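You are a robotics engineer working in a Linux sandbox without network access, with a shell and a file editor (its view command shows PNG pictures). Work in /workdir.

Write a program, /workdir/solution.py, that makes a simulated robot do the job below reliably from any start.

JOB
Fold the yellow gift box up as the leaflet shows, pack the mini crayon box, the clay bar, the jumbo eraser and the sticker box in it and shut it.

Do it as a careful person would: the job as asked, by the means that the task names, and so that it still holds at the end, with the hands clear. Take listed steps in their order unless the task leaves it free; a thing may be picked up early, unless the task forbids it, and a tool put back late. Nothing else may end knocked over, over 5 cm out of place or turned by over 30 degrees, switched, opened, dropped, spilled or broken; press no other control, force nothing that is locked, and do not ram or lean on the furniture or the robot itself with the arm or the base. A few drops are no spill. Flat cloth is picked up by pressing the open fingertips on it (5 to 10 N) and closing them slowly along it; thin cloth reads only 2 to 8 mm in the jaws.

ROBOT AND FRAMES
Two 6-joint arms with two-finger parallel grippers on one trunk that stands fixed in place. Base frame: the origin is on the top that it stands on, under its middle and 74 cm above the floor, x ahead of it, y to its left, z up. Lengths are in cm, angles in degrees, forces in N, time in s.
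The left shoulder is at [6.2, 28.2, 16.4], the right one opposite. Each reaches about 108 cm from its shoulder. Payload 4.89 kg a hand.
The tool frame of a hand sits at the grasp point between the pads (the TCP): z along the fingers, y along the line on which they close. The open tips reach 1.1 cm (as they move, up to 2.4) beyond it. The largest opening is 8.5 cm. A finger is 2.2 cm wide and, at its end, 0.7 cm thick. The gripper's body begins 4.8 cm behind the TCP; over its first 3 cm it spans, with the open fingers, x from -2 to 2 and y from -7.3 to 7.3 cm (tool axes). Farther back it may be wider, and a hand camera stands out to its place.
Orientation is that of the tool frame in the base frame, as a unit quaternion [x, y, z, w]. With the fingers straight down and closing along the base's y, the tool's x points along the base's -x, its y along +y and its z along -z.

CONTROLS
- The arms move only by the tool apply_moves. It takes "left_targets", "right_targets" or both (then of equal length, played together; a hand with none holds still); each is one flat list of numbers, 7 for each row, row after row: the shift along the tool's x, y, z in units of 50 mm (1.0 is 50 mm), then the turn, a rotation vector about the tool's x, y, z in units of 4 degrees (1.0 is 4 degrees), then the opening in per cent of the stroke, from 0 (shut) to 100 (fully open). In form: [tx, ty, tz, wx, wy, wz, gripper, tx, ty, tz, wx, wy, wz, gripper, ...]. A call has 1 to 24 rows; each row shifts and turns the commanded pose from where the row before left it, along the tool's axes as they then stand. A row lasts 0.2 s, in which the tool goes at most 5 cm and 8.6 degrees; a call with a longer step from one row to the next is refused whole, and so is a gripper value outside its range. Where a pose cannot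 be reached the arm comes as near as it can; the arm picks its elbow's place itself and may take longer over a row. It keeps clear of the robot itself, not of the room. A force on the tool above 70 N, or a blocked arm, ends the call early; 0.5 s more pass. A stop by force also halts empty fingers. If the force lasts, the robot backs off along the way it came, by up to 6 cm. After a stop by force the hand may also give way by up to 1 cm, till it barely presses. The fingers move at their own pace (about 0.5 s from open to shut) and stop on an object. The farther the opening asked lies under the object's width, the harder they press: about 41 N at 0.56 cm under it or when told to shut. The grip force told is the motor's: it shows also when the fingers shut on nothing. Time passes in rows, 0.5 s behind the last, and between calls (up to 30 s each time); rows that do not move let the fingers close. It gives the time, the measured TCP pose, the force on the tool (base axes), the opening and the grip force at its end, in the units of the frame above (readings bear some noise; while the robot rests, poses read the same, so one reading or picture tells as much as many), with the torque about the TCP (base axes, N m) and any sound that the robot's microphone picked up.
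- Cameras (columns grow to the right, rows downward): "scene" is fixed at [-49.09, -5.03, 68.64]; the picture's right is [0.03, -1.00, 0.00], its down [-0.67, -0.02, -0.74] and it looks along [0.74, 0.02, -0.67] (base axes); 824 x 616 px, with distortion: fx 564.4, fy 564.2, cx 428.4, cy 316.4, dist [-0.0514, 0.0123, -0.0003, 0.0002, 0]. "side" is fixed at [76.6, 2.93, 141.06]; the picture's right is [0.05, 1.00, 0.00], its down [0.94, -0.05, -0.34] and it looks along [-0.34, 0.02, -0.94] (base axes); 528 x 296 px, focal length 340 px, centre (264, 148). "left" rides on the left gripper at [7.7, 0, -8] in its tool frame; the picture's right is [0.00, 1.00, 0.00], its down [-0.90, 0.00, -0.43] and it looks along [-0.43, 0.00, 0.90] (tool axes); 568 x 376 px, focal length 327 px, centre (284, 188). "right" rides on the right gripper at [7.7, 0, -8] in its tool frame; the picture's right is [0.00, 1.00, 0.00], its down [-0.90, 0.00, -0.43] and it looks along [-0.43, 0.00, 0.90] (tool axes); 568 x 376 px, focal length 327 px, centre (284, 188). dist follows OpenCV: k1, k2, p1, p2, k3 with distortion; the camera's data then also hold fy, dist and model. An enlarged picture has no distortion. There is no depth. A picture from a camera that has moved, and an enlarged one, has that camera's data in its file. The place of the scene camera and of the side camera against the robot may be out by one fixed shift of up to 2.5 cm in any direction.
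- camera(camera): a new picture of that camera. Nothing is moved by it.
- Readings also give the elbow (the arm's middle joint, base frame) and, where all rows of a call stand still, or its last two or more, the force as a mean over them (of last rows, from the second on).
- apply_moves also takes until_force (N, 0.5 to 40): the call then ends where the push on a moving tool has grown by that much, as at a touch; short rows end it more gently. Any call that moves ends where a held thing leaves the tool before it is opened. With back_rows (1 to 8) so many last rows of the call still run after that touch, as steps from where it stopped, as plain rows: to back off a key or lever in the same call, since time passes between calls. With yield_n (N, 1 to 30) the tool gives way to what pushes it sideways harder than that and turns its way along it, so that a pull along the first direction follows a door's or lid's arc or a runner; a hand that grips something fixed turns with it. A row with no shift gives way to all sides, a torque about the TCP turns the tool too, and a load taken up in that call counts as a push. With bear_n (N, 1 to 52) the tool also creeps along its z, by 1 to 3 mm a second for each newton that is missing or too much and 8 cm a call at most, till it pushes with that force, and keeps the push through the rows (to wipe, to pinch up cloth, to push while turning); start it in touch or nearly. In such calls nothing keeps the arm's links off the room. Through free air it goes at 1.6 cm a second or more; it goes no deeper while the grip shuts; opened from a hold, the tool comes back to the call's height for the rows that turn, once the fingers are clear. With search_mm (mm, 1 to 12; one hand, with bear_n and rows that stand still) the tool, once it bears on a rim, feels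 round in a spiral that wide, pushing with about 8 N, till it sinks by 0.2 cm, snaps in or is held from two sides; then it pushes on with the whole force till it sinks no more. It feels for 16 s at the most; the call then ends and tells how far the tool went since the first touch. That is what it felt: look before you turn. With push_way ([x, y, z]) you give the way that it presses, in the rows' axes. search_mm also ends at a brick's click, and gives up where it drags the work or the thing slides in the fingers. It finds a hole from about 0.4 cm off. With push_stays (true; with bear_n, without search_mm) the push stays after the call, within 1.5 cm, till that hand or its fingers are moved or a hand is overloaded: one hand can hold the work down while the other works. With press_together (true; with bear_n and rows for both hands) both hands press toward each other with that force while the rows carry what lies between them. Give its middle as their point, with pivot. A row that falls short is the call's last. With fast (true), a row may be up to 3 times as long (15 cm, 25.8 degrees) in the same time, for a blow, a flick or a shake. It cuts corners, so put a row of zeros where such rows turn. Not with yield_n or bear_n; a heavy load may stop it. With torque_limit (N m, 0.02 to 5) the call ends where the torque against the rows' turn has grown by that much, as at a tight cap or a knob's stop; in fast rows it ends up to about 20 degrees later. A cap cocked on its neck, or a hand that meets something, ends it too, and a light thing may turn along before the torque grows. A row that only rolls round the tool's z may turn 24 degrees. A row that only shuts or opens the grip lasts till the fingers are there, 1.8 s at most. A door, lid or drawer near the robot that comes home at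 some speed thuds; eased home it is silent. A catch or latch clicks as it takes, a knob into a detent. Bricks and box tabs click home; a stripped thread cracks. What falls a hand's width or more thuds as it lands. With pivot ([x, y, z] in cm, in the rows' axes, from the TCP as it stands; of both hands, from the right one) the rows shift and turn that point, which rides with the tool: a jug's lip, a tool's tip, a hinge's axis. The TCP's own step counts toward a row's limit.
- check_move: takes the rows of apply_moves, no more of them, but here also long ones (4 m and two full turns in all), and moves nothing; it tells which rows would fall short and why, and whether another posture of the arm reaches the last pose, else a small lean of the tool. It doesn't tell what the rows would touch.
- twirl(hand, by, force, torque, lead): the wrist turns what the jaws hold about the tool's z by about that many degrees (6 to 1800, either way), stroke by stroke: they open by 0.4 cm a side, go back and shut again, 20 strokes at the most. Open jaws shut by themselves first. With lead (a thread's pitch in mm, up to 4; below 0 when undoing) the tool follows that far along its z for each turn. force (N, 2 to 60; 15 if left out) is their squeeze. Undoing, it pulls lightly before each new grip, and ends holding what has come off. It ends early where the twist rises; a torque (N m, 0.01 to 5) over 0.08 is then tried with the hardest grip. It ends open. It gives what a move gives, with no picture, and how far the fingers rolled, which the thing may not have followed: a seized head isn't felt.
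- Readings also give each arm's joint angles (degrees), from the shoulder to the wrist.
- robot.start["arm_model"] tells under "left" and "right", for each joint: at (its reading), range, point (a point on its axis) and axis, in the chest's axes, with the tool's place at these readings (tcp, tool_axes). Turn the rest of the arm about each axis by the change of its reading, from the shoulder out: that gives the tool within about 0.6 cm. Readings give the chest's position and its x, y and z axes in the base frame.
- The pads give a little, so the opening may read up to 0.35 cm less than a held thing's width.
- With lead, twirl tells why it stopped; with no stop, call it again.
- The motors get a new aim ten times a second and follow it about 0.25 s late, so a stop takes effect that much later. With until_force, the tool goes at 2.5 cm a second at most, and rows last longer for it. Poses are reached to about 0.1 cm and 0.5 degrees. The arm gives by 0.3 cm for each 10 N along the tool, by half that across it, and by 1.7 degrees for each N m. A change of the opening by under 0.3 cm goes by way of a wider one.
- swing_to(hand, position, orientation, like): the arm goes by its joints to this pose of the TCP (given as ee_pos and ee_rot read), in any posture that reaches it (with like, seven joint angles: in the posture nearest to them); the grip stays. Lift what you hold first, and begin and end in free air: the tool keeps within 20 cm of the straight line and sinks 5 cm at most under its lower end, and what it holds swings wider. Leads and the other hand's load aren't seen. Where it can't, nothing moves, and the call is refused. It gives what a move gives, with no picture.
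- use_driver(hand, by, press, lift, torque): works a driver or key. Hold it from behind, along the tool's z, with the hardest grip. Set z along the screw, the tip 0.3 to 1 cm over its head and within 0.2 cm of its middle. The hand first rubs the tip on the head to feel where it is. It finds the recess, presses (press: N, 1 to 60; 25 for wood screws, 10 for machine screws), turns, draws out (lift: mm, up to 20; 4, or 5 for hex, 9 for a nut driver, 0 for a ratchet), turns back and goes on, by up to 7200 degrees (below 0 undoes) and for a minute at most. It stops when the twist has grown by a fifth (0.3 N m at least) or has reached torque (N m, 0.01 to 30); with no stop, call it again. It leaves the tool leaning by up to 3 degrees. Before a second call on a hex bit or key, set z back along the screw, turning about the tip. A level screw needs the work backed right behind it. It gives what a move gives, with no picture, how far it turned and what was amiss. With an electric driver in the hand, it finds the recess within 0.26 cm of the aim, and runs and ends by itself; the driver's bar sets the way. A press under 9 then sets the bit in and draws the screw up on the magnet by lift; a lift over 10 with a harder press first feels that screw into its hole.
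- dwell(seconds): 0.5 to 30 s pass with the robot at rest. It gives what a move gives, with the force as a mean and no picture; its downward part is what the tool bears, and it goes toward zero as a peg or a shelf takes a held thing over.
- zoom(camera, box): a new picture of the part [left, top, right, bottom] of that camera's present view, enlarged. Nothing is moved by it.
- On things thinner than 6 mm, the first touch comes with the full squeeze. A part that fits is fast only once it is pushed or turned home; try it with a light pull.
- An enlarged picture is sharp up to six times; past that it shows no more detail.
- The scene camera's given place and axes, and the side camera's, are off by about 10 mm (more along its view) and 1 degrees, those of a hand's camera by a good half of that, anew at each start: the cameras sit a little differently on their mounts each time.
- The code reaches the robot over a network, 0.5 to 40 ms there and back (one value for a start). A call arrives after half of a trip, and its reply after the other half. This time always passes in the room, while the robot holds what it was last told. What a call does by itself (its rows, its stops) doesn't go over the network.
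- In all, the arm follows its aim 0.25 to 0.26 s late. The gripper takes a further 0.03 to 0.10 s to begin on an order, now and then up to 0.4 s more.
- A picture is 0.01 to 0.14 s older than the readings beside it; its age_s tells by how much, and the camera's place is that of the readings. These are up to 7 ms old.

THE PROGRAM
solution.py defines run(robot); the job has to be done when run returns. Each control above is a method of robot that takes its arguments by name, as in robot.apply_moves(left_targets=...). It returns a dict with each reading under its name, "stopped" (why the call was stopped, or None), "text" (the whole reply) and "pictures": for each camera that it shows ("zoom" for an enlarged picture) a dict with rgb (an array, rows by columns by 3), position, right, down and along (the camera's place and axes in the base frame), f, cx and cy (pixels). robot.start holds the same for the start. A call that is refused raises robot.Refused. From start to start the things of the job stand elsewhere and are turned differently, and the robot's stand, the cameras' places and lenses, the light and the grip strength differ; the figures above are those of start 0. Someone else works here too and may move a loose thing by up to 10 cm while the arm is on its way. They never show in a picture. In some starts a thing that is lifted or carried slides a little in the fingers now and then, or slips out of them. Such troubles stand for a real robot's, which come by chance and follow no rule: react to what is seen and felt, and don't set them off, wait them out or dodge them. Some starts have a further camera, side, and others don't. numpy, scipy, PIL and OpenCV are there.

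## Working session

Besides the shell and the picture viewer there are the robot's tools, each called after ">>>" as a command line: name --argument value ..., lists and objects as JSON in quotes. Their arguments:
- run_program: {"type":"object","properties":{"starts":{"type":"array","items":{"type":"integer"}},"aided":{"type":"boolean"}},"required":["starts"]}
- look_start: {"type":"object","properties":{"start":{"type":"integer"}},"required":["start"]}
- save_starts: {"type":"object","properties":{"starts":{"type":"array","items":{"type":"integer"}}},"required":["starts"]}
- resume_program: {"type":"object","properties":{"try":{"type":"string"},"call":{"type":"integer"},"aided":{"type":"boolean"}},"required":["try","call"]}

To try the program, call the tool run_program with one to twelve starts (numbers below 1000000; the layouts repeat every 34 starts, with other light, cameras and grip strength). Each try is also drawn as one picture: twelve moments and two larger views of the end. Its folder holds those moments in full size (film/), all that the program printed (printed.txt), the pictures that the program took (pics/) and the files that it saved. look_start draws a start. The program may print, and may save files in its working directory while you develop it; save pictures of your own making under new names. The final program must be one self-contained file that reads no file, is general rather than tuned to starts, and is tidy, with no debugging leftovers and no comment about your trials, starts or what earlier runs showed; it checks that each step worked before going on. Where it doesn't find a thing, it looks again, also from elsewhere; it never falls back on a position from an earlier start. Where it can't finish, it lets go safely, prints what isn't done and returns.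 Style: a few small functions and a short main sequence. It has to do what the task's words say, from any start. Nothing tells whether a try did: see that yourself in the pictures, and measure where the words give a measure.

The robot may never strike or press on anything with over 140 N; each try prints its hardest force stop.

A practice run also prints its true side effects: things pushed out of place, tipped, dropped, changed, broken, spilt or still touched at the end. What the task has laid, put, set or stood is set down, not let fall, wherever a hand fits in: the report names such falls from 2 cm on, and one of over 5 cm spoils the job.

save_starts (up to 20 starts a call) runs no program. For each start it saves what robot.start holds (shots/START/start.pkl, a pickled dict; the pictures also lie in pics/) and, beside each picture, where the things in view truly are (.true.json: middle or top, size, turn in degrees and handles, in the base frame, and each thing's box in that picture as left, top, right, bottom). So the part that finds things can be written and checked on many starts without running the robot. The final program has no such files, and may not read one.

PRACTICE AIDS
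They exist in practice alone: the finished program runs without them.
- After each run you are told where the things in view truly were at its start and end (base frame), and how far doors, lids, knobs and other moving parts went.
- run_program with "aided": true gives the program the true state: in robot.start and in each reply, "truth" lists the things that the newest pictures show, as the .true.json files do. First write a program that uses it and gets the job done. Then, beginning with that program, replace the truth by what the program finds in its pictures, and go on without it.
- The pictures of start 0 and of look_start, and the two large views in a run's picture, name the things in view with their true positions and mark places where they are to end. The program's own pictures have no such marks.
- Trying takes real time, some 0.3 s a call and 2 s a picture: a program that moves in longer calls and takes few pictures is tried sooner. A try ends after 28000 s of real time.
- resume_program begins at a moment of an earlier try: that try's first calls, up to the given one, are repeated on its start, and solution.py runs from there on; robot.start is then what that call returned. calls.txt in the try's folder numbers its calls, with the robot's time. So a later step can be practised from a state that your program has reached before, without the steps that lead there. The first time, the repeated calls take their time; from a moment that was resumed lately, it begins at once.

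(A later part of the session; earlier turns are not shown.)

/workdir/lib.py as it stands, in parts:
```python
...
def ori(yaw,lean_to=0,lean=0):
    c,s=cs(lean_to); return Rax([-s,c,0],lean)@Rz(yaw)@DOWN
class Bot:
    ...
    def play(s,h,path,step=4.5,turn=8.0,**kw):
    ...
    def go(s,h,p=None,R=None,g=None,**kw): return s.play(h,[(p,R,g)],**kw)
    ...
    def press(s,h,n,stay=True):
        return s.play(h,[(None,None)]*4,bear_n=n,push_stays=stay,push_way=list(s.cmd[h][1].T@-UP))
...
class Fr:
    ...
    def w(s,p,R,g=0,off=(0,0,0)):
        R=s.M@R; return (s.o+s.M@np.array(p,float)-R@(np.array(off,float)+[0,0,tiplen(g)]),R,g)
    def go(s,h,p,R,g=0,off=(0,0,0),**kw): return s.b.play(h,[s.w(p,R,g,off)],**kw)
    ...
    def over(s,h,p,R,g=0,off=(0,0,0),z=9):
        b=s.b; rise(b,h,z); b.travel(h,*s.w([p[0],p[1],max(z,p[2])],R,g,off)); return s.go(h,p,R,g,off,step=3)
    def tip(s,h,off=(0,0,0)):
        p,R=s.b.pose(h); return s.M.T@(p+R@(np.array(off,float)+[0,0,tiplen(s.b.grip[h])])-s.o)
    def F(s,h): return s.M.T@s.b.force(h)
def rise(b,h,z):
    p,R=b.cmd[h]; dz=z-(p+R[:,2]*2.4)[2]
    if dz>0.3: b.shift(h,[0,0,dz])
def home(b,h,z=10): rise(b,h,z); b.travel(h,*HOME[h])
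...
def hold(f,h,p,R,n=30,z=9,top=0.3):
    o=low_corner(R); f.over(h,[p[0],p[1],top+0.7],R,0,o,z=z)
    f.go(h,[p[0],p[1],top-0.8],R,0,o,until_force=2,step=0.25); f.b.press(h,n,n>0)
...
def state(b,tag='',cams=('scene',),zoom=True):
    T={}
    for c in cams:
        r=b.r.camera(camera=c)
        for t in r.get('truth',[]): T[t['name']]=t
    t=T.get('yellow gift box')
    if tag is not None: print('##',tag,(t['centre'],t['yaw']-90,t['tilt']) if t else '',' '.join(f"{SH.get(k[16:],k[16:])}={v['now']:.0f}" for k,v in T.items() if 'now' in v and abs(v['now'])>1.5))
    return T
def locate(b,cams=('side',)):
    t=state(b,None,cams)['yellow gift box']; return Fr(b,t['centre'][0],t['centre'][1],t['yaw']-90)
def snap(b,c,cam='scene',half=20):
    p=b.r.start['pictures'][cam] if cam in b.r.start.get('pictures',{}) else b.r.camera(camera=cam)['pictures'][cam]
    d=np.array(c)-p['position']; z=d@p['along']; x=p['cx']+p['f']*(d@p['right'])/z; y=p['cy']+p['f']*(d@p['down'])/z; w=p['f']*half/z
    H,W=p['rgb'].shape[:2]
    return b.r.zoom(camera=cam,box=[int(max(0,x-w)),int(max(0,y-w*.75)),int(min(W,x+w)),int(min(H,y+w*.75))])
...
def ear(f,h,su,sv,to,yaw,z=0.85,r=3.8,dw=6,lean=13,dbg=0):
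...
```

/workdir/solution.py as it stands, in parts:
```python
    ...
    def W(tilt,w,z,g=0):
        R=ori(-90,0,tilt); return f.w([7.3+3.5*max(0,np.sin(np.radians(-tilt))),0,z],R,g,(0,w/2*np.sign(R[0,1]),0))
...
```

>>> resume_program --try "runs/031_start0" --call 229 --aided true

```text
start 0: the program ran to its end; ended at 282 s after 70 calls; force stops 0; side effects: kit tray was pushed out of place; kit box is still touched; picture: runs/032_start0/film.png
truly, at the start (base frame, cm): yellow gift box middle [23.7, 21.0, 0.2], turned 111.0 degrees; mini crayon box middle [53.6, -15.7, 1.3], turned -178.0 degrees; yellow gift box inside top [23.5, 21.0, 0.3], turned 111.0 degrees; clay bar middle [44.6, -16.0, 1.3], turned -178.0 degrees; jumbo eraser middle [53.3, -8.0, 1.2], turned -178.0 degrees; sticker box middle [44.3, -8.3, 1.3], turned -178.0 degrees; yellow gift box inner wall middle [37.7, 26.3, 0.2], turned to -0.0 degrees (shut 90.0, open 0.0); yellow gift box wall top middle [35.2, 25.4, 0.2], turned to -0.0 degrees (shut 90.0, open 0.0); yellow gift box front wall middle [32.6, 24.4, 0.2], turned to -0.0 degrees (shut 90.0, open 0.0); yellow gift box left front ear middle [36.7, 14.1, 0.2], turned to -0.0 degrees (shut 90.0, open 0.0); blue goods tray middle [48.9, -12.2, 0.6], turned -178.0 degrees; yellow gift box right front ear middle [28.9, 34.8, 0.2], turned to -0.0 degrees (shut 90.0, open 0.0)
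truly, at the end (base frame, cm): yellow gift box middle [30.4, 6.5, 0.1], turned 111.0 degrees; mini crayon box middle [38.6, -28.6, 1.3], turned -178.0 degrees; yellow gift box inside top [30.2, 6.4, 0.3], turned 111.0 degrees; clay bar middle [29.6, -28.9, 1.3], turned -178.0 degrees; jumbo eraser middle [38.3, -20.9, 1.2], turned -178.0 degrees; sticker box middle [29.3, -21.2, 1.3], turned -178.0 degrees; yellow gift box back wall middle [21.5, 3.0, 0.2], turned to 0.2 degrees (shut 90.0, open 0.0); yellow gift box wall top middle [36.8, 8.9, 5.1], turned to 71.9 degrees (shut 90.0, open 0.0); yellow gift box right back ear middle [18.4, 11.2, 2.5], turned to -1.3 degrees (shut 90.0, open 0.0); yellow gift box inner wall middle [36.4, 8.8, 2.8], turned to 106.8 degrees (shut 90.0, open 0.0); yellow gift box left back ear middle [24.7, -5.1, 2.5], turned to -1.2 degrees (shut 90.0, open 0.0); yellow gift box front wall middle [37.1, 9.0, 2.6], turned to 89.7 degrees (shut 90.0, open 0.0); yellow gift box right side middle [27.3, 14.6, 2.6], turned to 88.4 degrees (shut 90.0, open 0.0); yellow gift box left side middle [33.5, -1.7, 2.6], turned to 88.4 degrees (shut 90.0, open 0.0); yellow gift box left front ear middle [38.9, 3.5, 2.6], turned to 89.6 degrees (shut 90.0, open 0.0); yellow gift box lid middle [13.0, -0.2, 0.2], turned to -0.1 degrees (shut 90.0, open 0.0)
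truly, parts that move: yellow gift box inner wall turns from 90 (shut) to 0 (open) degrees: -0 at the start, -0 to 114.4 on the way, 106.8 at the end; yellow gift box wall top turns from 90 (shut) to 0 (open) degrees: -0 at the start, -0 to 96.4 on the way, 71.9 at the end; yellow gift box front wall turns from 90 (shut) to 0 (open) degrees: -0 at the start, -0 to 92.7 on the way, 89.7 at the end; yellow gift box left front ear turns from 90 (shut) to 0 (open) degrees: -0 at the start, -0 to 109.8 on the way, 89.6 at the end; yellow gift box right front ear turns from 90 (shut) to 0 (open) degrees: -0 at the start, -0 to 109.5 on the way, 89.6 at the end; yellow gift box back wall turns from 90 (shut) to 0 (open) degrees: 0.6 at the start, 0.2 to 1.4 on the way, 0.2 at the end; yellow gift box right back ear turns from 90 (shut) to 0 (open) degrees: -1.3 at the start, -1.3 to -1.3 on the way, -1.3 at the end; yellow gift box left back ear turns from 90 (shut) to 0 (open) degrees: -1.2 at the start, -1.2 to -1.2 on the way, -1.2 at the end
## a [ 0.38 -0.68  1.6 ] gap 3.25 1.5 ([30.3, 6.4, 0.1], 21.0, 0) I=53 F=88 T=96 Rfe=90 Lfe=90 Rs=90 Ls=90
## b [0.29 1.6  3.3 ] gap 3.64 2.5 ([30.3, 6.4, 0.1], 21.0, 0) I=60 F=89 T=96 Rfe=90 Lfe=90 Rs=90 Ls=90
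## shut [10.63  1.17  2.8 ] gap 1.64 38.2 ([30.3, 6.4, 0.2], 21.0, 0) I=111 F=90 T=69 Rfe=90 Lfe=90 Rs=89 Ls=89
## -8 z1.31 [-2.33  1.75  0.5 ] gap 1.28 35.8 ([30.3, 6.4, 0.2], 21.0, 0) I=112 F=90 T=68 Rfe=90 Lfe=90 Rs=88 Ls=88
## -4 z1.32 [-3.35  2.14  0.8 ] gap 0.96 40.6 ([30.3, 6.4, 0.2], 21.0, 1) I=113 F=90 T=67 Rfe=90 Lfe=90 Rs=88 Ls=88
## 0 z1.33 [-3.07 -0.75 -5.8 ] gap 0.92 39.3 ([30.3, 6.4, 0.2], 21.0, 0) I=114 F=90 T=66 Rfe=90 Lfe=90 Rs=88 Ls=88
## 3 z1.23 [ -3.59  -2.37 -10.8 ] gap 0.95 40.2 ([30.3, 6.5, 0.2], 21.0, 0) I=114 F=90 T=65 Rfe=90 Lfe=90 Rs=88 Ls=88
## -4 z1.13 [-4.46  2.89  1.7 ] gap 0.95 40.8 ([30.4, 6.5, 0.2], 21.0, 1) I=112 F=90 T=68 Rfe=90 Lfe=90 Rs=88 Ls=88
## -10 z1.17 [-9.33  1.65  4.8 ] gap 1.25 40.3 ([30.4, 6.5, 0.3], 21.0, 1) I=103 F=90 T=78 Rfe=90 Lfe=90 Rs=89 Ls=89
## -4 z1.26 [-1.71  1.41  1.  ] gap 0.95 40.5 ([30.4, 6.5, 0.3], 21.0, 1) I=108 F=90 T=72 Rfe=90 Lfe=90 Rs=89 Ls=89
## 0 z1.28 [ 0.45 -0.5  -4.2 ] gap 0.92 39.5 ([30.4, 6.5, 0.2], 21.0, 0) I=109 F=90 T=71 Rfe=90 Lfe=90 Rs=88 Ls=88
## 3 z1.20 [-1.15  2.58 -9.6 ] gap 0.95 39.8 ([30.4, 6.5, 0.2], 21.0, 0) I=110 F=90 T=70 Rfe=90 Lfe=90 Rs=88 Ls=88
## -4 z1.10 [-2.3   3.77  2.5 ] gap 0.95 40.2 ([30.4, 6.5, 0.2], 21.0, 1) I=108 F=90 T=73 Rfe=90 Lfe=90 Rs=88 Ls=88
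## -10 z1.15 [-8.9   4.17  6.  ] gap 1.22 39.9 ([30.4, 6.4, 0.3], 21.0, 1) I=102 F=90 T=78 Rfe=90 Lfe=90 Rs=89 Ls=89
## -4 z1.27 [-2.05 -3.39 -0.4 ] gap 0.96 40.8 ([30.4, 6.4, 0.3], 21.0, 1) I=108 F=90 T=72 Rfe=90 Lfe=90 Rs=89 Ls=89
## 0 z1.26 [-0.79 -0.66 -6.2 ] gap 0.91 39.7 ([30.4, 6.5, 0.2], 21.0, 1) I=109 F=90 T=71 Rfe=90 Lfe=90 Rs=88 Ls=88
## end [-0.37 -0.4  -0.6 ] gap 2.59 0.1 ([30.4, 6.5, 0.1], 21.0, 0) T=72 I=107 F=90 Rs=88 Ls=88 Rfe=90 Lfe=90
```

```bash
cd /workdir && cat lib.py && cat solution.py
```

```text
import numpy as np, cv2, time
from scipy.spatial.transform import Rotation as Rot
exec(open('/workdir/kin.py').read().split("if __name__")[0])
np.set_printoptions(precision=2,suppress=True,linewidth=160)
def Rax(v,a): v=np.array(v,float); return Rot.from_rotvec(v/np.linalg.norm(v)*np.radians(a)).as_matrix()
def Rz(a): return Rax([0,0,1],a)
def cs(a): return np.array([np.cos(np.radians(a)),np.sin(np.radians(a))])
DOWN=np.diag([-1.,1,-1]); UP=np.array([0,0,1.])
OTHER={'left':'right','right':'left'}
def tiplen(g): return float(np.interp(g,[0,15,30,50,75,100],[2.39,2.45,2.4,2.22,1.79,1.1]))
def ori(yaw,lean_to=0,lean=0):
    c,s=cs(lean_to); return Rax([-s,c,0],lean)@Rz(yaw)@DOWN
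class Bot:
    def __init__(s,robot):
        s.r=robot; s.last=robot.start; s.cmd={}; s.grip={}
        for h in ('left','right'):
            s.cmd[h]=s.pose(h); s.grip[h]=min(100,max(0,s.last[h+'_finger_gap']/8.5*100))
            if s.grip[h]<12: s.grip[h]=0
    def pose(s,h): return np.array(s.last[h+'_ee_pos']),Rot.from_quat(s.last[h+'_ee_rot']).as_matrix()
    def force(s,h): return np.array(s.last[h+'_ft_force'])
    def play(s,h,path,step=4.5,turn=8.0,**kw):
        rows=[]; poses=[]; P,R=s.cmd[h]; g=s.grip[h]
        for w in path:
            p=P if w[0] is None else np.array(w[0],float); Q=R if w[1] is None else w[1]
            if len(w)>2 and w[2] is not None: g=w[2]
            rv=Rot.from_matrix(R.T@Q).as_rotvec()
            k=max(1,int(np.ceil(np.linalg.norm(p-P)/step-1e-6)),int(np.ceil(np.degrees(np.linalg.norm(rv))/turn-1e-6))); d=(p-P)/k
            for j in range(k):
                rows.append([*(R.T@d/5),*(np.degrees(rv/k)/4),g]); P,R=P+d,R@Rot.from_rotvec(rv/k).as_matrix(); poses.append((P,R))
        for a in range(0,len(rows),24):
            b=min(len(rows),a+24)
            s.last=s.r.apply_moves(**{h+'_targets':[float(x) for r in rows[a:b] for x in r]},**kw)
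            s.cmd[h]=poses[b-1]; s.grip[h]=rows[b-1][6]
            odd=[f'{k}: {v}' for k,v in s.last.items() if 'reach' in k or 'sound' in k or 'heard' in k or 'clear' in k]
            if s.last['stopped'] and 'as much as was asked' not in s.last['stopped']: odd.append(s.last['stopped'])
            if odd: print('!!',h,f"t{s.last['time']:.0f}",str(odd)[:330])
            if b==len(rows) and np.linalg.norm(s.force(h))<1.6: s.cmd[h]=s.pose(h)
            if s.last['stopped'] or kw.get('bear_n') or kw.get('yield_n') or any('reach' in k for k in s.last):
                s.cmd[h]=s.pose(h)
                if not kw.get('bear_n') or s.last['stopped']: break
        return s.last
    def go(s,h,p=None,R=None,g=None,**kw): return s.play(h,[(p,R,g)],**kw)
    def shift(s,h,d,**kw): return s.go(h,s.cmd[h][0]+d,**kw)
    def travel(s,h,p,R,g=None):
        q0=ik(h,*s.cmd[h]); q1=ik(h,p,R); p0=s.cmd[h][0]
        if q1 is None or (q1<LIM[:,0]).any() or (q1>LIM[:,1]).any(): print('!! limits',h,q1)
        n=int(np.ceil(max(np.abs(q1-q0).max()/7,np.linalg.norm(p-p0)/4,1)))
        return s.play(h,[(p0+(p-p0)*t,fk(h,q0+(q1-q0)*t)[1],g) for t in np.arange(1,n+1)/n])
    def press(s,h,n,stay=True):
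        return s.play(h,[(None,None)]*4,bear_n=n,push_stays=stay,push_way=list(s.cmd[h][1].T@-UP))
HOME={'left':(np.array([42,30,20.]),ori(-60)),'right':(np.array([40,-18,20.]),ori(60))}
class Fr:
    def __init__(s,b,x,y,a): s.b=b; s.o=np.array([x,y,0.]); s.a=a; s.M=Rz(a)
    def w(s,p,R,g=0,off=(0,0,0)):
        R=s.M@R; return (s.o+s.M@np.array(p,float)-R@(np.array(off,float)+[0,0,tiplen(g)]),R,g)
    def go(s,h,p,R,g=0,off=(0,0,0),**kw): return s.b.play(h,[s.w(p,R,g,off)],**kw)
    def path(s,h,ps,R,g=0,off=(0,0,0),**kw): return s.b.play(h,[s.w(p,R,g,off) for p in ps],**kw)
    def over(s,h,p,R,g=0,off=(0,0,0),z=9):
        b=s.b; rise(b,h,z); b.travel(h,*s.w([p[0],p[1],max(z,p[2])],R,g,off)); return s.go(h,p,R,g,off,step=3)
    def tip(s,h,off=(0,0,0)):
        p,R=s.b.pose(h); return s.M.T@(p+R@(np.array(off,float)+[0,0,tiplen(s.b.grip[h])])-s.o)
    def F(s,h): return s.M.T@s.b.force(h)
def rise(b,h,z):
    p,R=b.cmd[h]; dz=z-(p+R[:,2]*2.4)[2]
    if dz>0.3: b.shift(h,[0,0,dz])
def home(b,h,z=10): rise(b,h,z); b.travel(h,*HOME[h])
def low_corner(R):
    return np.array([1.1*np.sign(-R[2,0])*(abs(R[2,0])>.02),.42*np.sign(-R[2,1])*(abs(R[2,1])>.02),0])
def hold(f,h,p,R,n=30,z=9,top=0.3):
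    o=low_corner(R); f.over(h,[p[0],p[1],top+0.7],R,0,o,z=z)
    f.go(h,[p[0],p[1],top-0.8],R,0,o,until_force=2,step=0.25); f.b.press(h,n,n>0)
SH={'left side':'Ls','right side':'Rs','left front ear':'Lfe','right front ear':'Rfe','left back ear':'Lbe','right back ear':'Rbe','front wall':'F','wall top':'T','inner wall':'I','back wall':'B','lid':'Lid','left lid wing':'Lw','right lid wing':'Rw'}
def state(b,tag='',cams=('scene',),zoom=True):
    T={}
    for c in cams:
        r=b.r.camera(camera=c)
        for t in r.get('truth',[]): T[t['name']]=t
    t=T.get('yellow gift box')
    if tag is not None: print('##',tag,(t['centre'],t['yaw']-90,t['tilt']) if t else '',' '.join(f"{SH.get(k[16:],k[16:])}={v['now']:.0f}" for k,v in T.items() if 'now' in v and abs(v['now'])>1.5))
    return T
def locate(b,cams=('side',)):
    t=state(b,None,cams)['yellow gift box']; return Fr(b,t['centre'][0],t['centre'][1],t['yaw']-90)
def snap(b,c,cam='scene',half=20):
    p=b.r.start['pictures'][cam] if cam in b.r.start.get('pictures',{}) else b.r.camera(camera=cam)['pictures'][cam]
    d=np.array(c)-p['position']; z=d@p['along']; x=p['cx']+p['f']*(d@p['right'])/z; y=p['cy']+p['f']*(d@p['down'])/z; w=p['f']*half/z
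    H,W=p['rgb'].shape[:2]
    return b.r.zoom(camera=cam,box=[int(max(0,x-w)),int(max(0,y-w*.75)),int(min(W,x+w)),int(min(H,y+w*.75))])
# ---- primitives
def drag(f,h,to):
    b=f.b; R=ori(0); hold(f,h,[0,-3],R,n=12)
    d=np.r_[to,0]-f.o; b.shift(h,d*1.2,bear_n=12,step=1.0); rise(b,h,6)
def turn(f,h,by):
    b=f.b; s=np.sign(by); R=ori(0); o=(0,.42*s,0)
    f.over(h,[15.3,-s*9.2,0.8],R,0,o); f.go(h,[15.3,-s*9.2,0.12],R,0,o,step=0.25)
    c=np.array([-13,0,0.]); f.b.play(h,[f.w(c+Rz(t)@([15.3,-s*8.1,0.12]-c),Rz(t)@R,0,o) for t in np.linspace(0,by,int(abs(by)/2)+2)])
    b.shift(h,f.M@Rz(by)@[0,-s*.6,0]); rise(b,h,6)
def flap_point(hinge,inward,r,t,n=0.0):
    """point at radius r of a flap folded by t degrees, n behind its mid-plane"""
    c,s=cs(t); i=np.r_[cs(inward),0]
    return np.r_[hinge,0.15]+i*(-r*c-n*s)+UP*(r*s-n*c)
def edge_lift(f,h,hinge,inward,L,to=55,pre=0.5,yaw=None):
    b=f.b; R=ori(inward); o=(-1.1,0,0); i=np.r_[cs(inward),0]
    P=lambda r,t: flap_point(hinge,inward,r,t,0.11)
    f.over(h,P(L+0.7,0)+[0,0,0.8],R,0,o); f.go(h,P(L+0.7,0)+[0,0,0.15],R,0,o,step=0.25)
    bias=(P(L+0.7,0)+[0,0,0.15]-f.tip(h,o))*UP
    f.go(h,P(L+0.6,0)+bias,R,0,o)
    r=f.go(h,P(L-0.7,0)+bias,R,0,o,until_force=2.5,step=0.12)
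    e=(f.tip(h,o)-P(L,0))@i; print('edge',round(e,2),f.tip(h,o),bool(r['stopped']))
    P2=lambda r,t: P(r,t)+i*e+bias
    b.go(h,*f.w(P2(L-0.1,0),R,0,o))
    f.path(h,[P2(L-pre*.6,0),P2(L-pre,0)]+[P2(L-pre,t) for t in np.linspace(3,to,int(to/6)+1)],R,0,o)
    print('lift F',f.F(h))
    f.path(h,[P2(L+0.3,to),P2(L+1.2,to*.8),P2(L+1.2,to*.4),P2(L+1,10)],R,0,o,step=0.8)
    return e
def over_fold(f,h,hinge,inward,L,to,lean=15):
    R=ori(inward,inward+180,lean); o=(-1.1,0,0); P=lambda r,t,n=0.15: flap_point(hinge,inward,r,t,n)
    ps=[P(L+0.9,0)*[1,1,0]+[0,0,0.8]]
    for t in range(20,76,8):
        p=P(L,t); d=min(1.2,p[2]-0.8); ps.append(p-UP*d+np.r_[cs(inward),0]*d*np.tan(np.radians(lean)))
    ps+=[P(L-1.1,t) for t in np.linspace(82,to,9)]
    f.path(h,ps+[ps[-1]],R,0,o)
    print('fold F',f.F(h),f.tip(h,o)-ps[-1])
    f.path(h,[P(L-1.1,t) for t in np.linspace(to,65,6)]+[P(L+2,60)],R,0,o)
def ear(f,h,su,sv,to,yaw,z=0.85,r=3.8,dw=6,lean=13,dbg=0):
    def P(t):
        c,s=cs(t); e=np.array([su*c,-sv*s,0]); n=np.array([su*s,sv*c,0])
        R=ori(yaw,np.degrees(np.arctan2(n[1],n[0])),lean); V=ori(yaw)
        q=V@[1.1*np.sign(-n@V[:,0]),.42*np.sign(-n@V[:,1]),0]
        return np.array([su*6.8,sv*8.8,z])+e*r+n*(0.15-n@q),R
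    p,R=P(0); f.over(h,p+[0,sv*1.5,0.7],R); f.go(h,p+[0,sv*1,0],R,step=0.5)
    if dbg:
        for t in np.linspace(0,to,11): f.go(h,*P(t)); state(f.b,f'{t} {f.F(h)}',(h,'side'))
    else: f.b.play(h,[f.w(*P(t)) for t in np.linspace(0,to,16)])
    f.b.r.dwell(seconds=dw); print('ear F',f.F(h))
    f.b.play(h,[f.w(*P(t)) for t in np.linspace(to,70,6)])
def raise_flap(f,h,hinge,inward,L,lift=72,to=145,N=11,dw=7):
    b=f.b; R=ori(inward); o=(-1.1,0,0); i=np.r_[cs(inward),0]
    P=lambda r,t,n=0.03: flap_point(hinge,inward,r,t,n)
    f.over(h,P(L+1.2,0)+[0,0,1.0],R,0,o)
    f.path(h,[P(L+1.2,0)+[0,0,.3],P(L+0.8,0)+[0,0,.15]],R,0,o,step=0.3)
    f.go(h,P(L+0.4,0),R,0,o,step=0.2); t0=f.tip(h,o)
    r=L-0.3
    for k in range(3):
        f.go(h,P(r,0),R,0,o,step=0.15); F=-f.F(h)@i
        if F>4: break
        r-=0.3
    e=(f.tip(h,o)-P(L,0))@i; s_=f'edge {e:.2f} z{f.tip(h,o)[2]:.2f} F{F:.0f}'
    r+=(F-N)/30; pre=L-e-r
    Q=lambda r,t,n=0.03: P(r,t,n)+i*e
    f.path(h,[Q(L-pre,0)]+[Q(L-pre,t) for t in np.linspace(3,lift,int(lift/6)+1)],R,0,o)
    print(s_,'lift F',f.F(h),round(pre,2))
    ps=[Q(L+0.5,lift),Q(L+1.2,lift*.7),Q(L+1.2,lift*.3)]
    if to:
        Q=lambda r,t: P(r,t,0.15)+i*e
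        ps+=[Q(L,t)-UP*1.1 for t in range(26,78,10)]+[Q(L-1.1,t) for t in np.linspace(84,to,8)]
        f.path(h,ps,R,0,o); b.r.dwell(seconds=dw)
        ps=[Q(L-1.1,t) for t in np.linspace(to,65,5)]
    f.path(h,ps,R,0,o)
    return e
def wrap(a,c=0,m=360): return (a-c+m/2)%m-m/2+c
def slide_tray(b,c,yaw,to):
    n=wrap(yaw,45,90); half=10 if abs(wrap(n-yaw,0,180))<45 else 8.5; h='right'
    f=Fr(b,c[0],c[1],n); R=ori(wrap(n+90,30,180)-n); g=28
    f.over(h,[half-.2,0,1.8],R,g); f.go(h,[half-.2,0,.65],R,g,step=.5); b.go(h,g=0); print('rim',b.last[h+'_finger_gap'])
    d=np.r_[np.array(to)-c[:2],0]; b.shift(h,d+[0,0,.03],step=2); b.go(h,g=g); rise(b,h,8)
def place(b,C=(30,6),A=25):
    for k in range(8):
        f=locate(b); da=A-f.a; d=np.array(C)-f.o[:2]; print('at',f.o,round(f.a,1))
        if np.linalg.norm(d)>8: drag(f,'right',np.array(C))
        elif abs(da)>6: home(b,'right'); turn(f,'left',da); home(b,'left')
        elif np.linalg.norm(d)>1.5: drag(f,'right',np.array(C))
        else: return f
        home(b,'right')
    return locate(b)
def front_up(f,h,dbg=0):
    b=f.b; e=raise_flap(f,h,[12.0,0],180,5.3,to=100,dw=3); state(b,'lifted',('side',h))
    def W(F,a,r=2.7,g=0):
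        p=np.array([7.15,0.15])+4.8*cs(F)+r*cs(a); return f.w([p[0]-e,0,p[1]],ori(-90,0,90-a),g)
    rise(b,h,8); b.travel(h,*W(0,62,8,42)); b.play(h,[W(0,62,2.7,42)],step=1.5); b.play(h,[W(0,62)]*2)
    state(b,f"pinch {b.last[h+'_finger_gap']} {f.F(h)}",('side',h))
    for F in range(15,91,15):
        b.play(h,[W(F-7,62+(F-7)*.48),W(F,62+F*.48)]); state(b,f'{F} {f.F(h)}',('side',h))
    b.r.dwell(seconds=5)
    b.play(h,[W(F,105) for F in (80,70,60)]); b.play(h,[W(60,105,2.7,42)]); b.play(h,[W(60,105,7,42)]); state(b,'rel',('side',h))
def jaw(f,u,z,tilt,w=5):
    """inner finger's pad edge at (u,z); hand leaning outward"""
    R=ori(-90,0,tilt); g=w/8.5*100; return f.w([u,0,z],R,g,(0,-w/2*np.sign(R[0,1]),0))
def front_roll(f,h):
    b=f.b; b.travel(h,*jaw(f,12.5,11,35))
    for w in [(11.5,6.8,35),(8,7.2,35),(5.5,7.2,35),(3.8,6.7,35),(3.3,5.2,30),(3.7,3.3,20),(4.4,2.2,10),(4.5,1.4,3),(5,1.4,0),(5.5,1.6,0),(6,1.8,0),(6.4,1.9,0),(6.7,1.9,0)]:
        b.play(h,[jaw(f,*w)],step=.6,turn=4); state(b,str(w)+str(f.F(h)),('side',h,OTHER[h]))
    b.play(h,[jaw(f,5,1.9,0)]); state(b,'back',('side',h,OTHER[h])); rise(b,h,10); state(b,'end',('side',h,OTHER[h]))
exec(open('/workdir/lib.py').read())
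def run(robot):
    b=Bot(robot); f=locate(b); h='left'
    def S(t): state(b,f"{t} {f.F(h)} gap {b.last[h+'_finger_gap']} {b.last[h+'_finger_force']}",('side',h,'right'))
    def W(tilt,w,z,g=0):
        R=ori(-90,0,tilt); return f.w([7.3+3.5*max(0,np.sin(np.radians(-tilt))),0,z],R,g,(0,w/2*np.sign(R[0,1]),0))
    b.play(h,[W(0,3.2,1.2,38)],step=.5); S('a'); b.play(h,[W(-12,3.6,1.25,42)],step=.5,turn=4); S('b')
    b.play(h,[W(-12,2.8,1.25)]*3); S('shut')
    z=1.25
    for t in (-8,-4,0,3,-4,-10,-4,0,3,-4,-10,-4,0):
        w=b.last[h+'_finger_gap']; z+=np.clip(f.F(h)[2]/50,-.1,.2)
        b.play(h,[W(t,w,z)]*2,turn=4); S(f'{t} z{z:.2f}')
    b.go(h,g=30); rise(b,h,10); S('end')
```

```bash
cd /workdir
ls runs | tail -5; tail -5 runs/032_start0/calls.txt; cat runs/032_start0/printed.txt | cut -c1-220; ls runs/032_start0 runs/032_start0/pics | tail -20; cat kin.py | head -60
```

```text
028_start0
029_start0
030_start0
031_start0
032_start0
295 281.3 s apply_moves
296 282.2 s apply_moves
297 282.2 s camera
298 282.2 s camera
299 282.2 s camera
## a [ 0.38 -0.68  1.6 ] gap 3.25 1.5 ([30.3, 6.4, 0.1], 21.0, 0) I=53 F=88 T=96 Rfe=90 Lfe=90 Rs=90 Ls=90
## b [0.29 1.6  3.3 ] gap 3.64 2.5 ([30.3, 6.4, 0.1], 21.0, 0) I=60 F=89 T=96 Rfe=90 Lfe=90 Rs=90 Ls=90
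## shut [10.63  1.17  2.8 ] gap 1.64 38.2 ([30.3, 6.4, 0.2], 21.0, 0) I=111 F=90 T=69 Rfe=90 Lfe=90 Rs=89 Ls=89
## -8 z1.31 [-2.33  1.75  0.5 ] gap 1.28 35.8 ([30.3, 6.4, 0.2], 21.0, 0) I=112 F=90 T=68 Rfe=90 Lfe=90 Rs=88 Ls=88
## -4 z1.32 [-3.35  2.14  0.8 ] gap 0.96 40.6 ([30.3, 6.4, 0.2], 21.0, 1) I=113 F=90 T=67 Rfe=90 Lfe=90 Rs=88 Ls=88
## 0 z1.33 [-3.07 -0.75 -5.8 ] gap 0.92 39.3 ([30.3, 6.4, 0.2], 21.0, 0) I=114 F=90 T=66 Rfe=90 Lfe=90 Rs=88 Ls=88
## 3 z1.23 [ -3.59  -2.37 -10.8 ] gap 0.95 40.2 ([30.3, 6.5, 0.2], 21.0, 0) I=114 F=90 T=65 Rfe=90 Lfe=90 Rs=88 Ls=88
## -4 z1.13 [-4.46  2.89  1.7 ] gap 0.95 40.8 ([30.4, 6.5, 0.2], 21.0, 1) I=112 F=90 T=68 Rfe=90 Lfe=90 Rs=88 Ls=88
## -10 z1.17 [-9.33  1.65  4.8 ] gap 1.25 40.3 ([30.4, 6.5, 0.3], 21.0, 1) I=103 F=90 T=78 Rfe=90 Lfe=90 Rs=89 Ls=89
## -4 z1.26 [-1.71  1.41  1.  ] gap 0.95 40.5 ([30.4, 6.5, 0.3], 21.0, 1) I=108 F=90 T=72 Rfe=90 Lfe=90 Rs=89 Ls=89
## 0 z1.28 [ 0.45 -0.5  -4.2 ] gap 0.92 39.5 ([30.4, 6.5, 0.2], 21.0, 0) I=109 F=90 T=71 Rfe=90 Lfe=90 Rs=88 Ls=88
## 3 z1.20 [-1.15  2.58 -9.6 ] gap 0.95 39.8 ([30.4, 6.5, 0.2], 21.0, 0) I=110 F=90 T=70 Rfe=90 Lfe=90 Rs=88 Ls=88
## -4 z1.10 [-2.3   3.77  2.5 ] gap 0.95 40.2 ([30.4, 6.5, 0.2], 21.0, 1) I=108 F=90 T=73 Rfe=90 Lfe=90 Rs=88 Ls=88
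## -10 z1.15 [-8.9   4.17  6.  ] gap 1.22 39.9 ([30.4, 6.4, 0.3], 21.0, 1) I=102 F=90 T=78 Rfe=90 Lfe=90 Rs=89 Ls=89
## -4 z1.27 [-2.05 -3.39 -0.4 ] gap 0.96 40.8 ([30.4, 6.4, 0.3], 21.0, 1) I=108 F=90 T=72 Rfe=90 Lfe=90 Rs=89 Ls=89
## 0 z1.26 [-0.79 -0.66 -6.2 ] gap 0.91 39.7 ([30.4, 6.5, 0.2], 21.0, 1) I=109 F=90 T=71 Rfe=90 Lfe=90 Rs=88 Ls=88
## end [-0.37 -0.4  -0.6 ] gap 2.59 0.1 ([30.4, 6.5, 0.1], 21.0, 0) T=72 I=107 F=90 Rs=88 Ls=88 Rfe=90 Lfe=90
322_right.json
322_right.png
324_side.json
324_side.png
325_left.json
325_left.png
326_right.json
326_right.png
328_side.json
328_side.png
329_left.json
329_left.png
330_right.json
330_right.png
333_side.json
333_side.png
334_left.json
334_left.png
335_right.json
335_right.png
import numpy as np
from scipy.spatial.transform import Rotation as Rot
def _r(v,a): return Rot.from_rotvec(np.array(v,float)*np.radians(a)).as_matrix()
LIM=np.array([[-170,170],[-95,112],[2,164],[-66,273],[-170,170],[-175,175]],float)
# left arm at zero: upper arm up, forearm up ; right arm is the mirror image in y
def fk(h,q):
    """q: 6 angles. returns tcp,R,points"""
    q1,q2,q3,q4,q5,q6=q
    A=_r([0,0,-1],q1); b=np.array([6,42,16.4])
    sh=b+A@[0,-13.8,0]; B=A@_r([0,1,0],q2)
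    e0=sh+B@[0,0,42.5]; e1=e0+A@[0,13.1,0]; C=B@_r([0,1,0],q3)
    w1=e1+C@[0,0,39.2]; w2=w1+A@[0,-12.7,0]; D=C@_r([0,-1,0],q4)
    w3=w2+D@[10,0,0]; E=D@_r([1,0,0],q5-90); F=E@_r([0,0,1],q6)
    R=F@np.diag([-1.,1,-1]); fl=w3+R[:,2]*10; tcp=w3+R[:,2]*24.2
    P=np.array([b,sh,e0,e1,w1,w2,w3,fl,tcp])
    if h=='right':
        M=np.diag([1.,-1,1]); P=P@M; R=M@R@M
    return P[-1],R,P
def ik(h,p,R,flip=False):
    p=np.array(p,float)
    if h=='right':
        M=np.diag([1.,-1,1]); p=M@p; R=M@R@M
    w=p-R[:,2]*24.2-[6,42,16.4]; r=np.hypot(w[0],w[1]); off=13.4
    if r<off+1e-6: return None
    a=np.arctan2(w[1],w[0])+np.arcsin(off/r)
    A=_r([0,0,1],np.degrees(a)); F=A.T@R@np.diag([-1.,1,-1]); z=F[:,2]
    t=np.arcsin(np.clip(-z[1],-1,1)); pit=np.arctan2(z[0],z[2])
    if flip: t=np.pi-t; pit+=np.pi
    q5=(np.degrees(t)+90+180)%360-180
    D=_r([0,1,0],np.degrees(pit)); G=(D@_r([1,0,0],np.degrees(t))).T@F; q6=np.degrees(np.arctan2(G[1,0],G[0,0]))
    u=A.T@w-D@[10,0,0]; L=np.hypot(u[0],u[2]); c=(L*L-42.5**2-39.2**2)/(2*42.5*39.2)
    if abs(c)>1: return None
    q3=np.arccos(c); q2=np.arctan2(u[0],u[2])-np.arctan2(39.2*np.sin(q3),42.5+39.2*np.cos(q3))
    q4=(np.degrees(q2+q3-pit)+76)%360-76
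    return np.array([-np.degrees(a),np.degrees(q2),np.degrees(q3),q4,q5,q6])
if __name__=='__main__':
    from util import *
    np.set_printoptions(precision=2,suppress=True)
    for s in range(3):
        d,T=load(s)
        for h in('left','right'):
            q=np.delete(d['arm_model'][h]['at'],2); p,R,P=fk(h,q)
            print(p-d[h+'_ee_pos'],(P[3]-d[h+'_elbow']),ik(h,d[h+'_ee_pos'],Rot.from_quat(d[h+'_ee_rot']).as_matrix())-q)
    print(ik('right',[38.94,-6.3,28.06],Rot.from_quat([0.952, 0.306, -0.001, -0.002]).as_matrix()))
```

```bash
cd /workdir && python3 -c "
from PIL import Image
a=[Image.open('runs/032_start0/pics/'+n).convert('RGB') for n in ('333_side.png','334_left.png','335_right.png')]
W=sum(i.width for i in a); im=Image.new('RGB',(W,376)); x=0
for i in a: im.paste(i,(x,0)); x+=i.width
im.save('/tmp/a.png')"; ls *.png *.py; ls start0 start0/pics
```

```text
fitcol.py
kin.py
leaf.py
lib.py
lib0.py
o1.py
o2.py
o3.py
solution.py
survey.py
util.py
start0:
pics

start0/pics:
000_left.json
000_left.png
000_right.json
000_right.png
000_scene.json
000_scene.png
000_side.json
000_side.pngls: cannot access '*.png': No such file or directory
```

View /tmp/a.png

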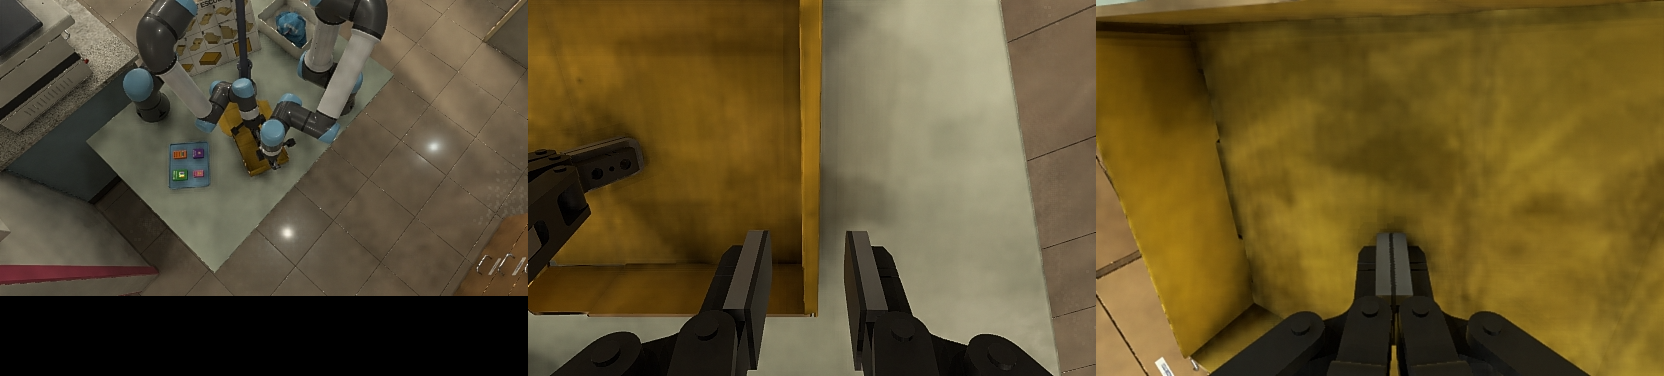

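```bash
cd /workdir && python3 - <<'E'
s=open('lib.py').read()
s=s.replace("if s.last['stopped'] and 'as much","if any(w in s.last['text'] for w in ('click','thud','crack')): odd.append([l for l in s.last['text'].split('\\n') if any(w in l for w in ('click','thud','crack'))])\n            if s.last['stopped'] and 'as much")
s+='''
def lock(f,h):
    b=f.b
    def W(tilt,w,z,g=0):
        R=ori(-90,0,tilt); return f.w([7.3+3.5*max(0,np.sin(np.radians(-tilt))),0,z],R,g,(0,w/2*np.sign(R[0,1]),0))
    b.play(h,[W(0,3.2,1.2,38)],step=.5); b.play(h,[W(-12,3.6,1.25,42)],step=.5,turn=4)
    b.play(h,[W(-12,2.8,1.25)]*3)
    for t in (-8,-4,0): b.play(h,[W(t,b.last[h+'_finger_gap'],1.35)]*2,turn=4)
    print('lock gap',b.last[h+'_finger_gap'])
    b.go(h,g=30); rise(b,h,8)
'''
open('lib.py','w').write(s)
E
cat > solution.py <<'E'
exec(open('/workdir/lib.py').read())
def run(robot):
    b=Bot(robot); f=locate(b); h='left'
    def S(t,h=h): state(b,f"{t} {f.F(h)} {f.tip(h)}",('side','left','right'))
    R=ori(-180)
    for v in (4.5,-4.5):
        f.over(h,[6.8,v,6],R,z=7); f.go(h,[6.8,v,4],R,until_force=2,step=.25); S('touch')
        for n in (8,16,25): b.press(h,n,False); S(n)
        print(b.last['text'][-300:])
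        rise(b,h,7); S('up')
    home(b,'right')
    hold(f,'left',[2,0],ori(-90,0,30),25); S('hold')
    for sv in (-1,1):
        ear(f,'right',-1,sv,150,0); S('ear','right')
    home(b,'right'); snap(b,f.o,'side'); snap(b,f.o,'scene')
E
```

```text
(no output)
```

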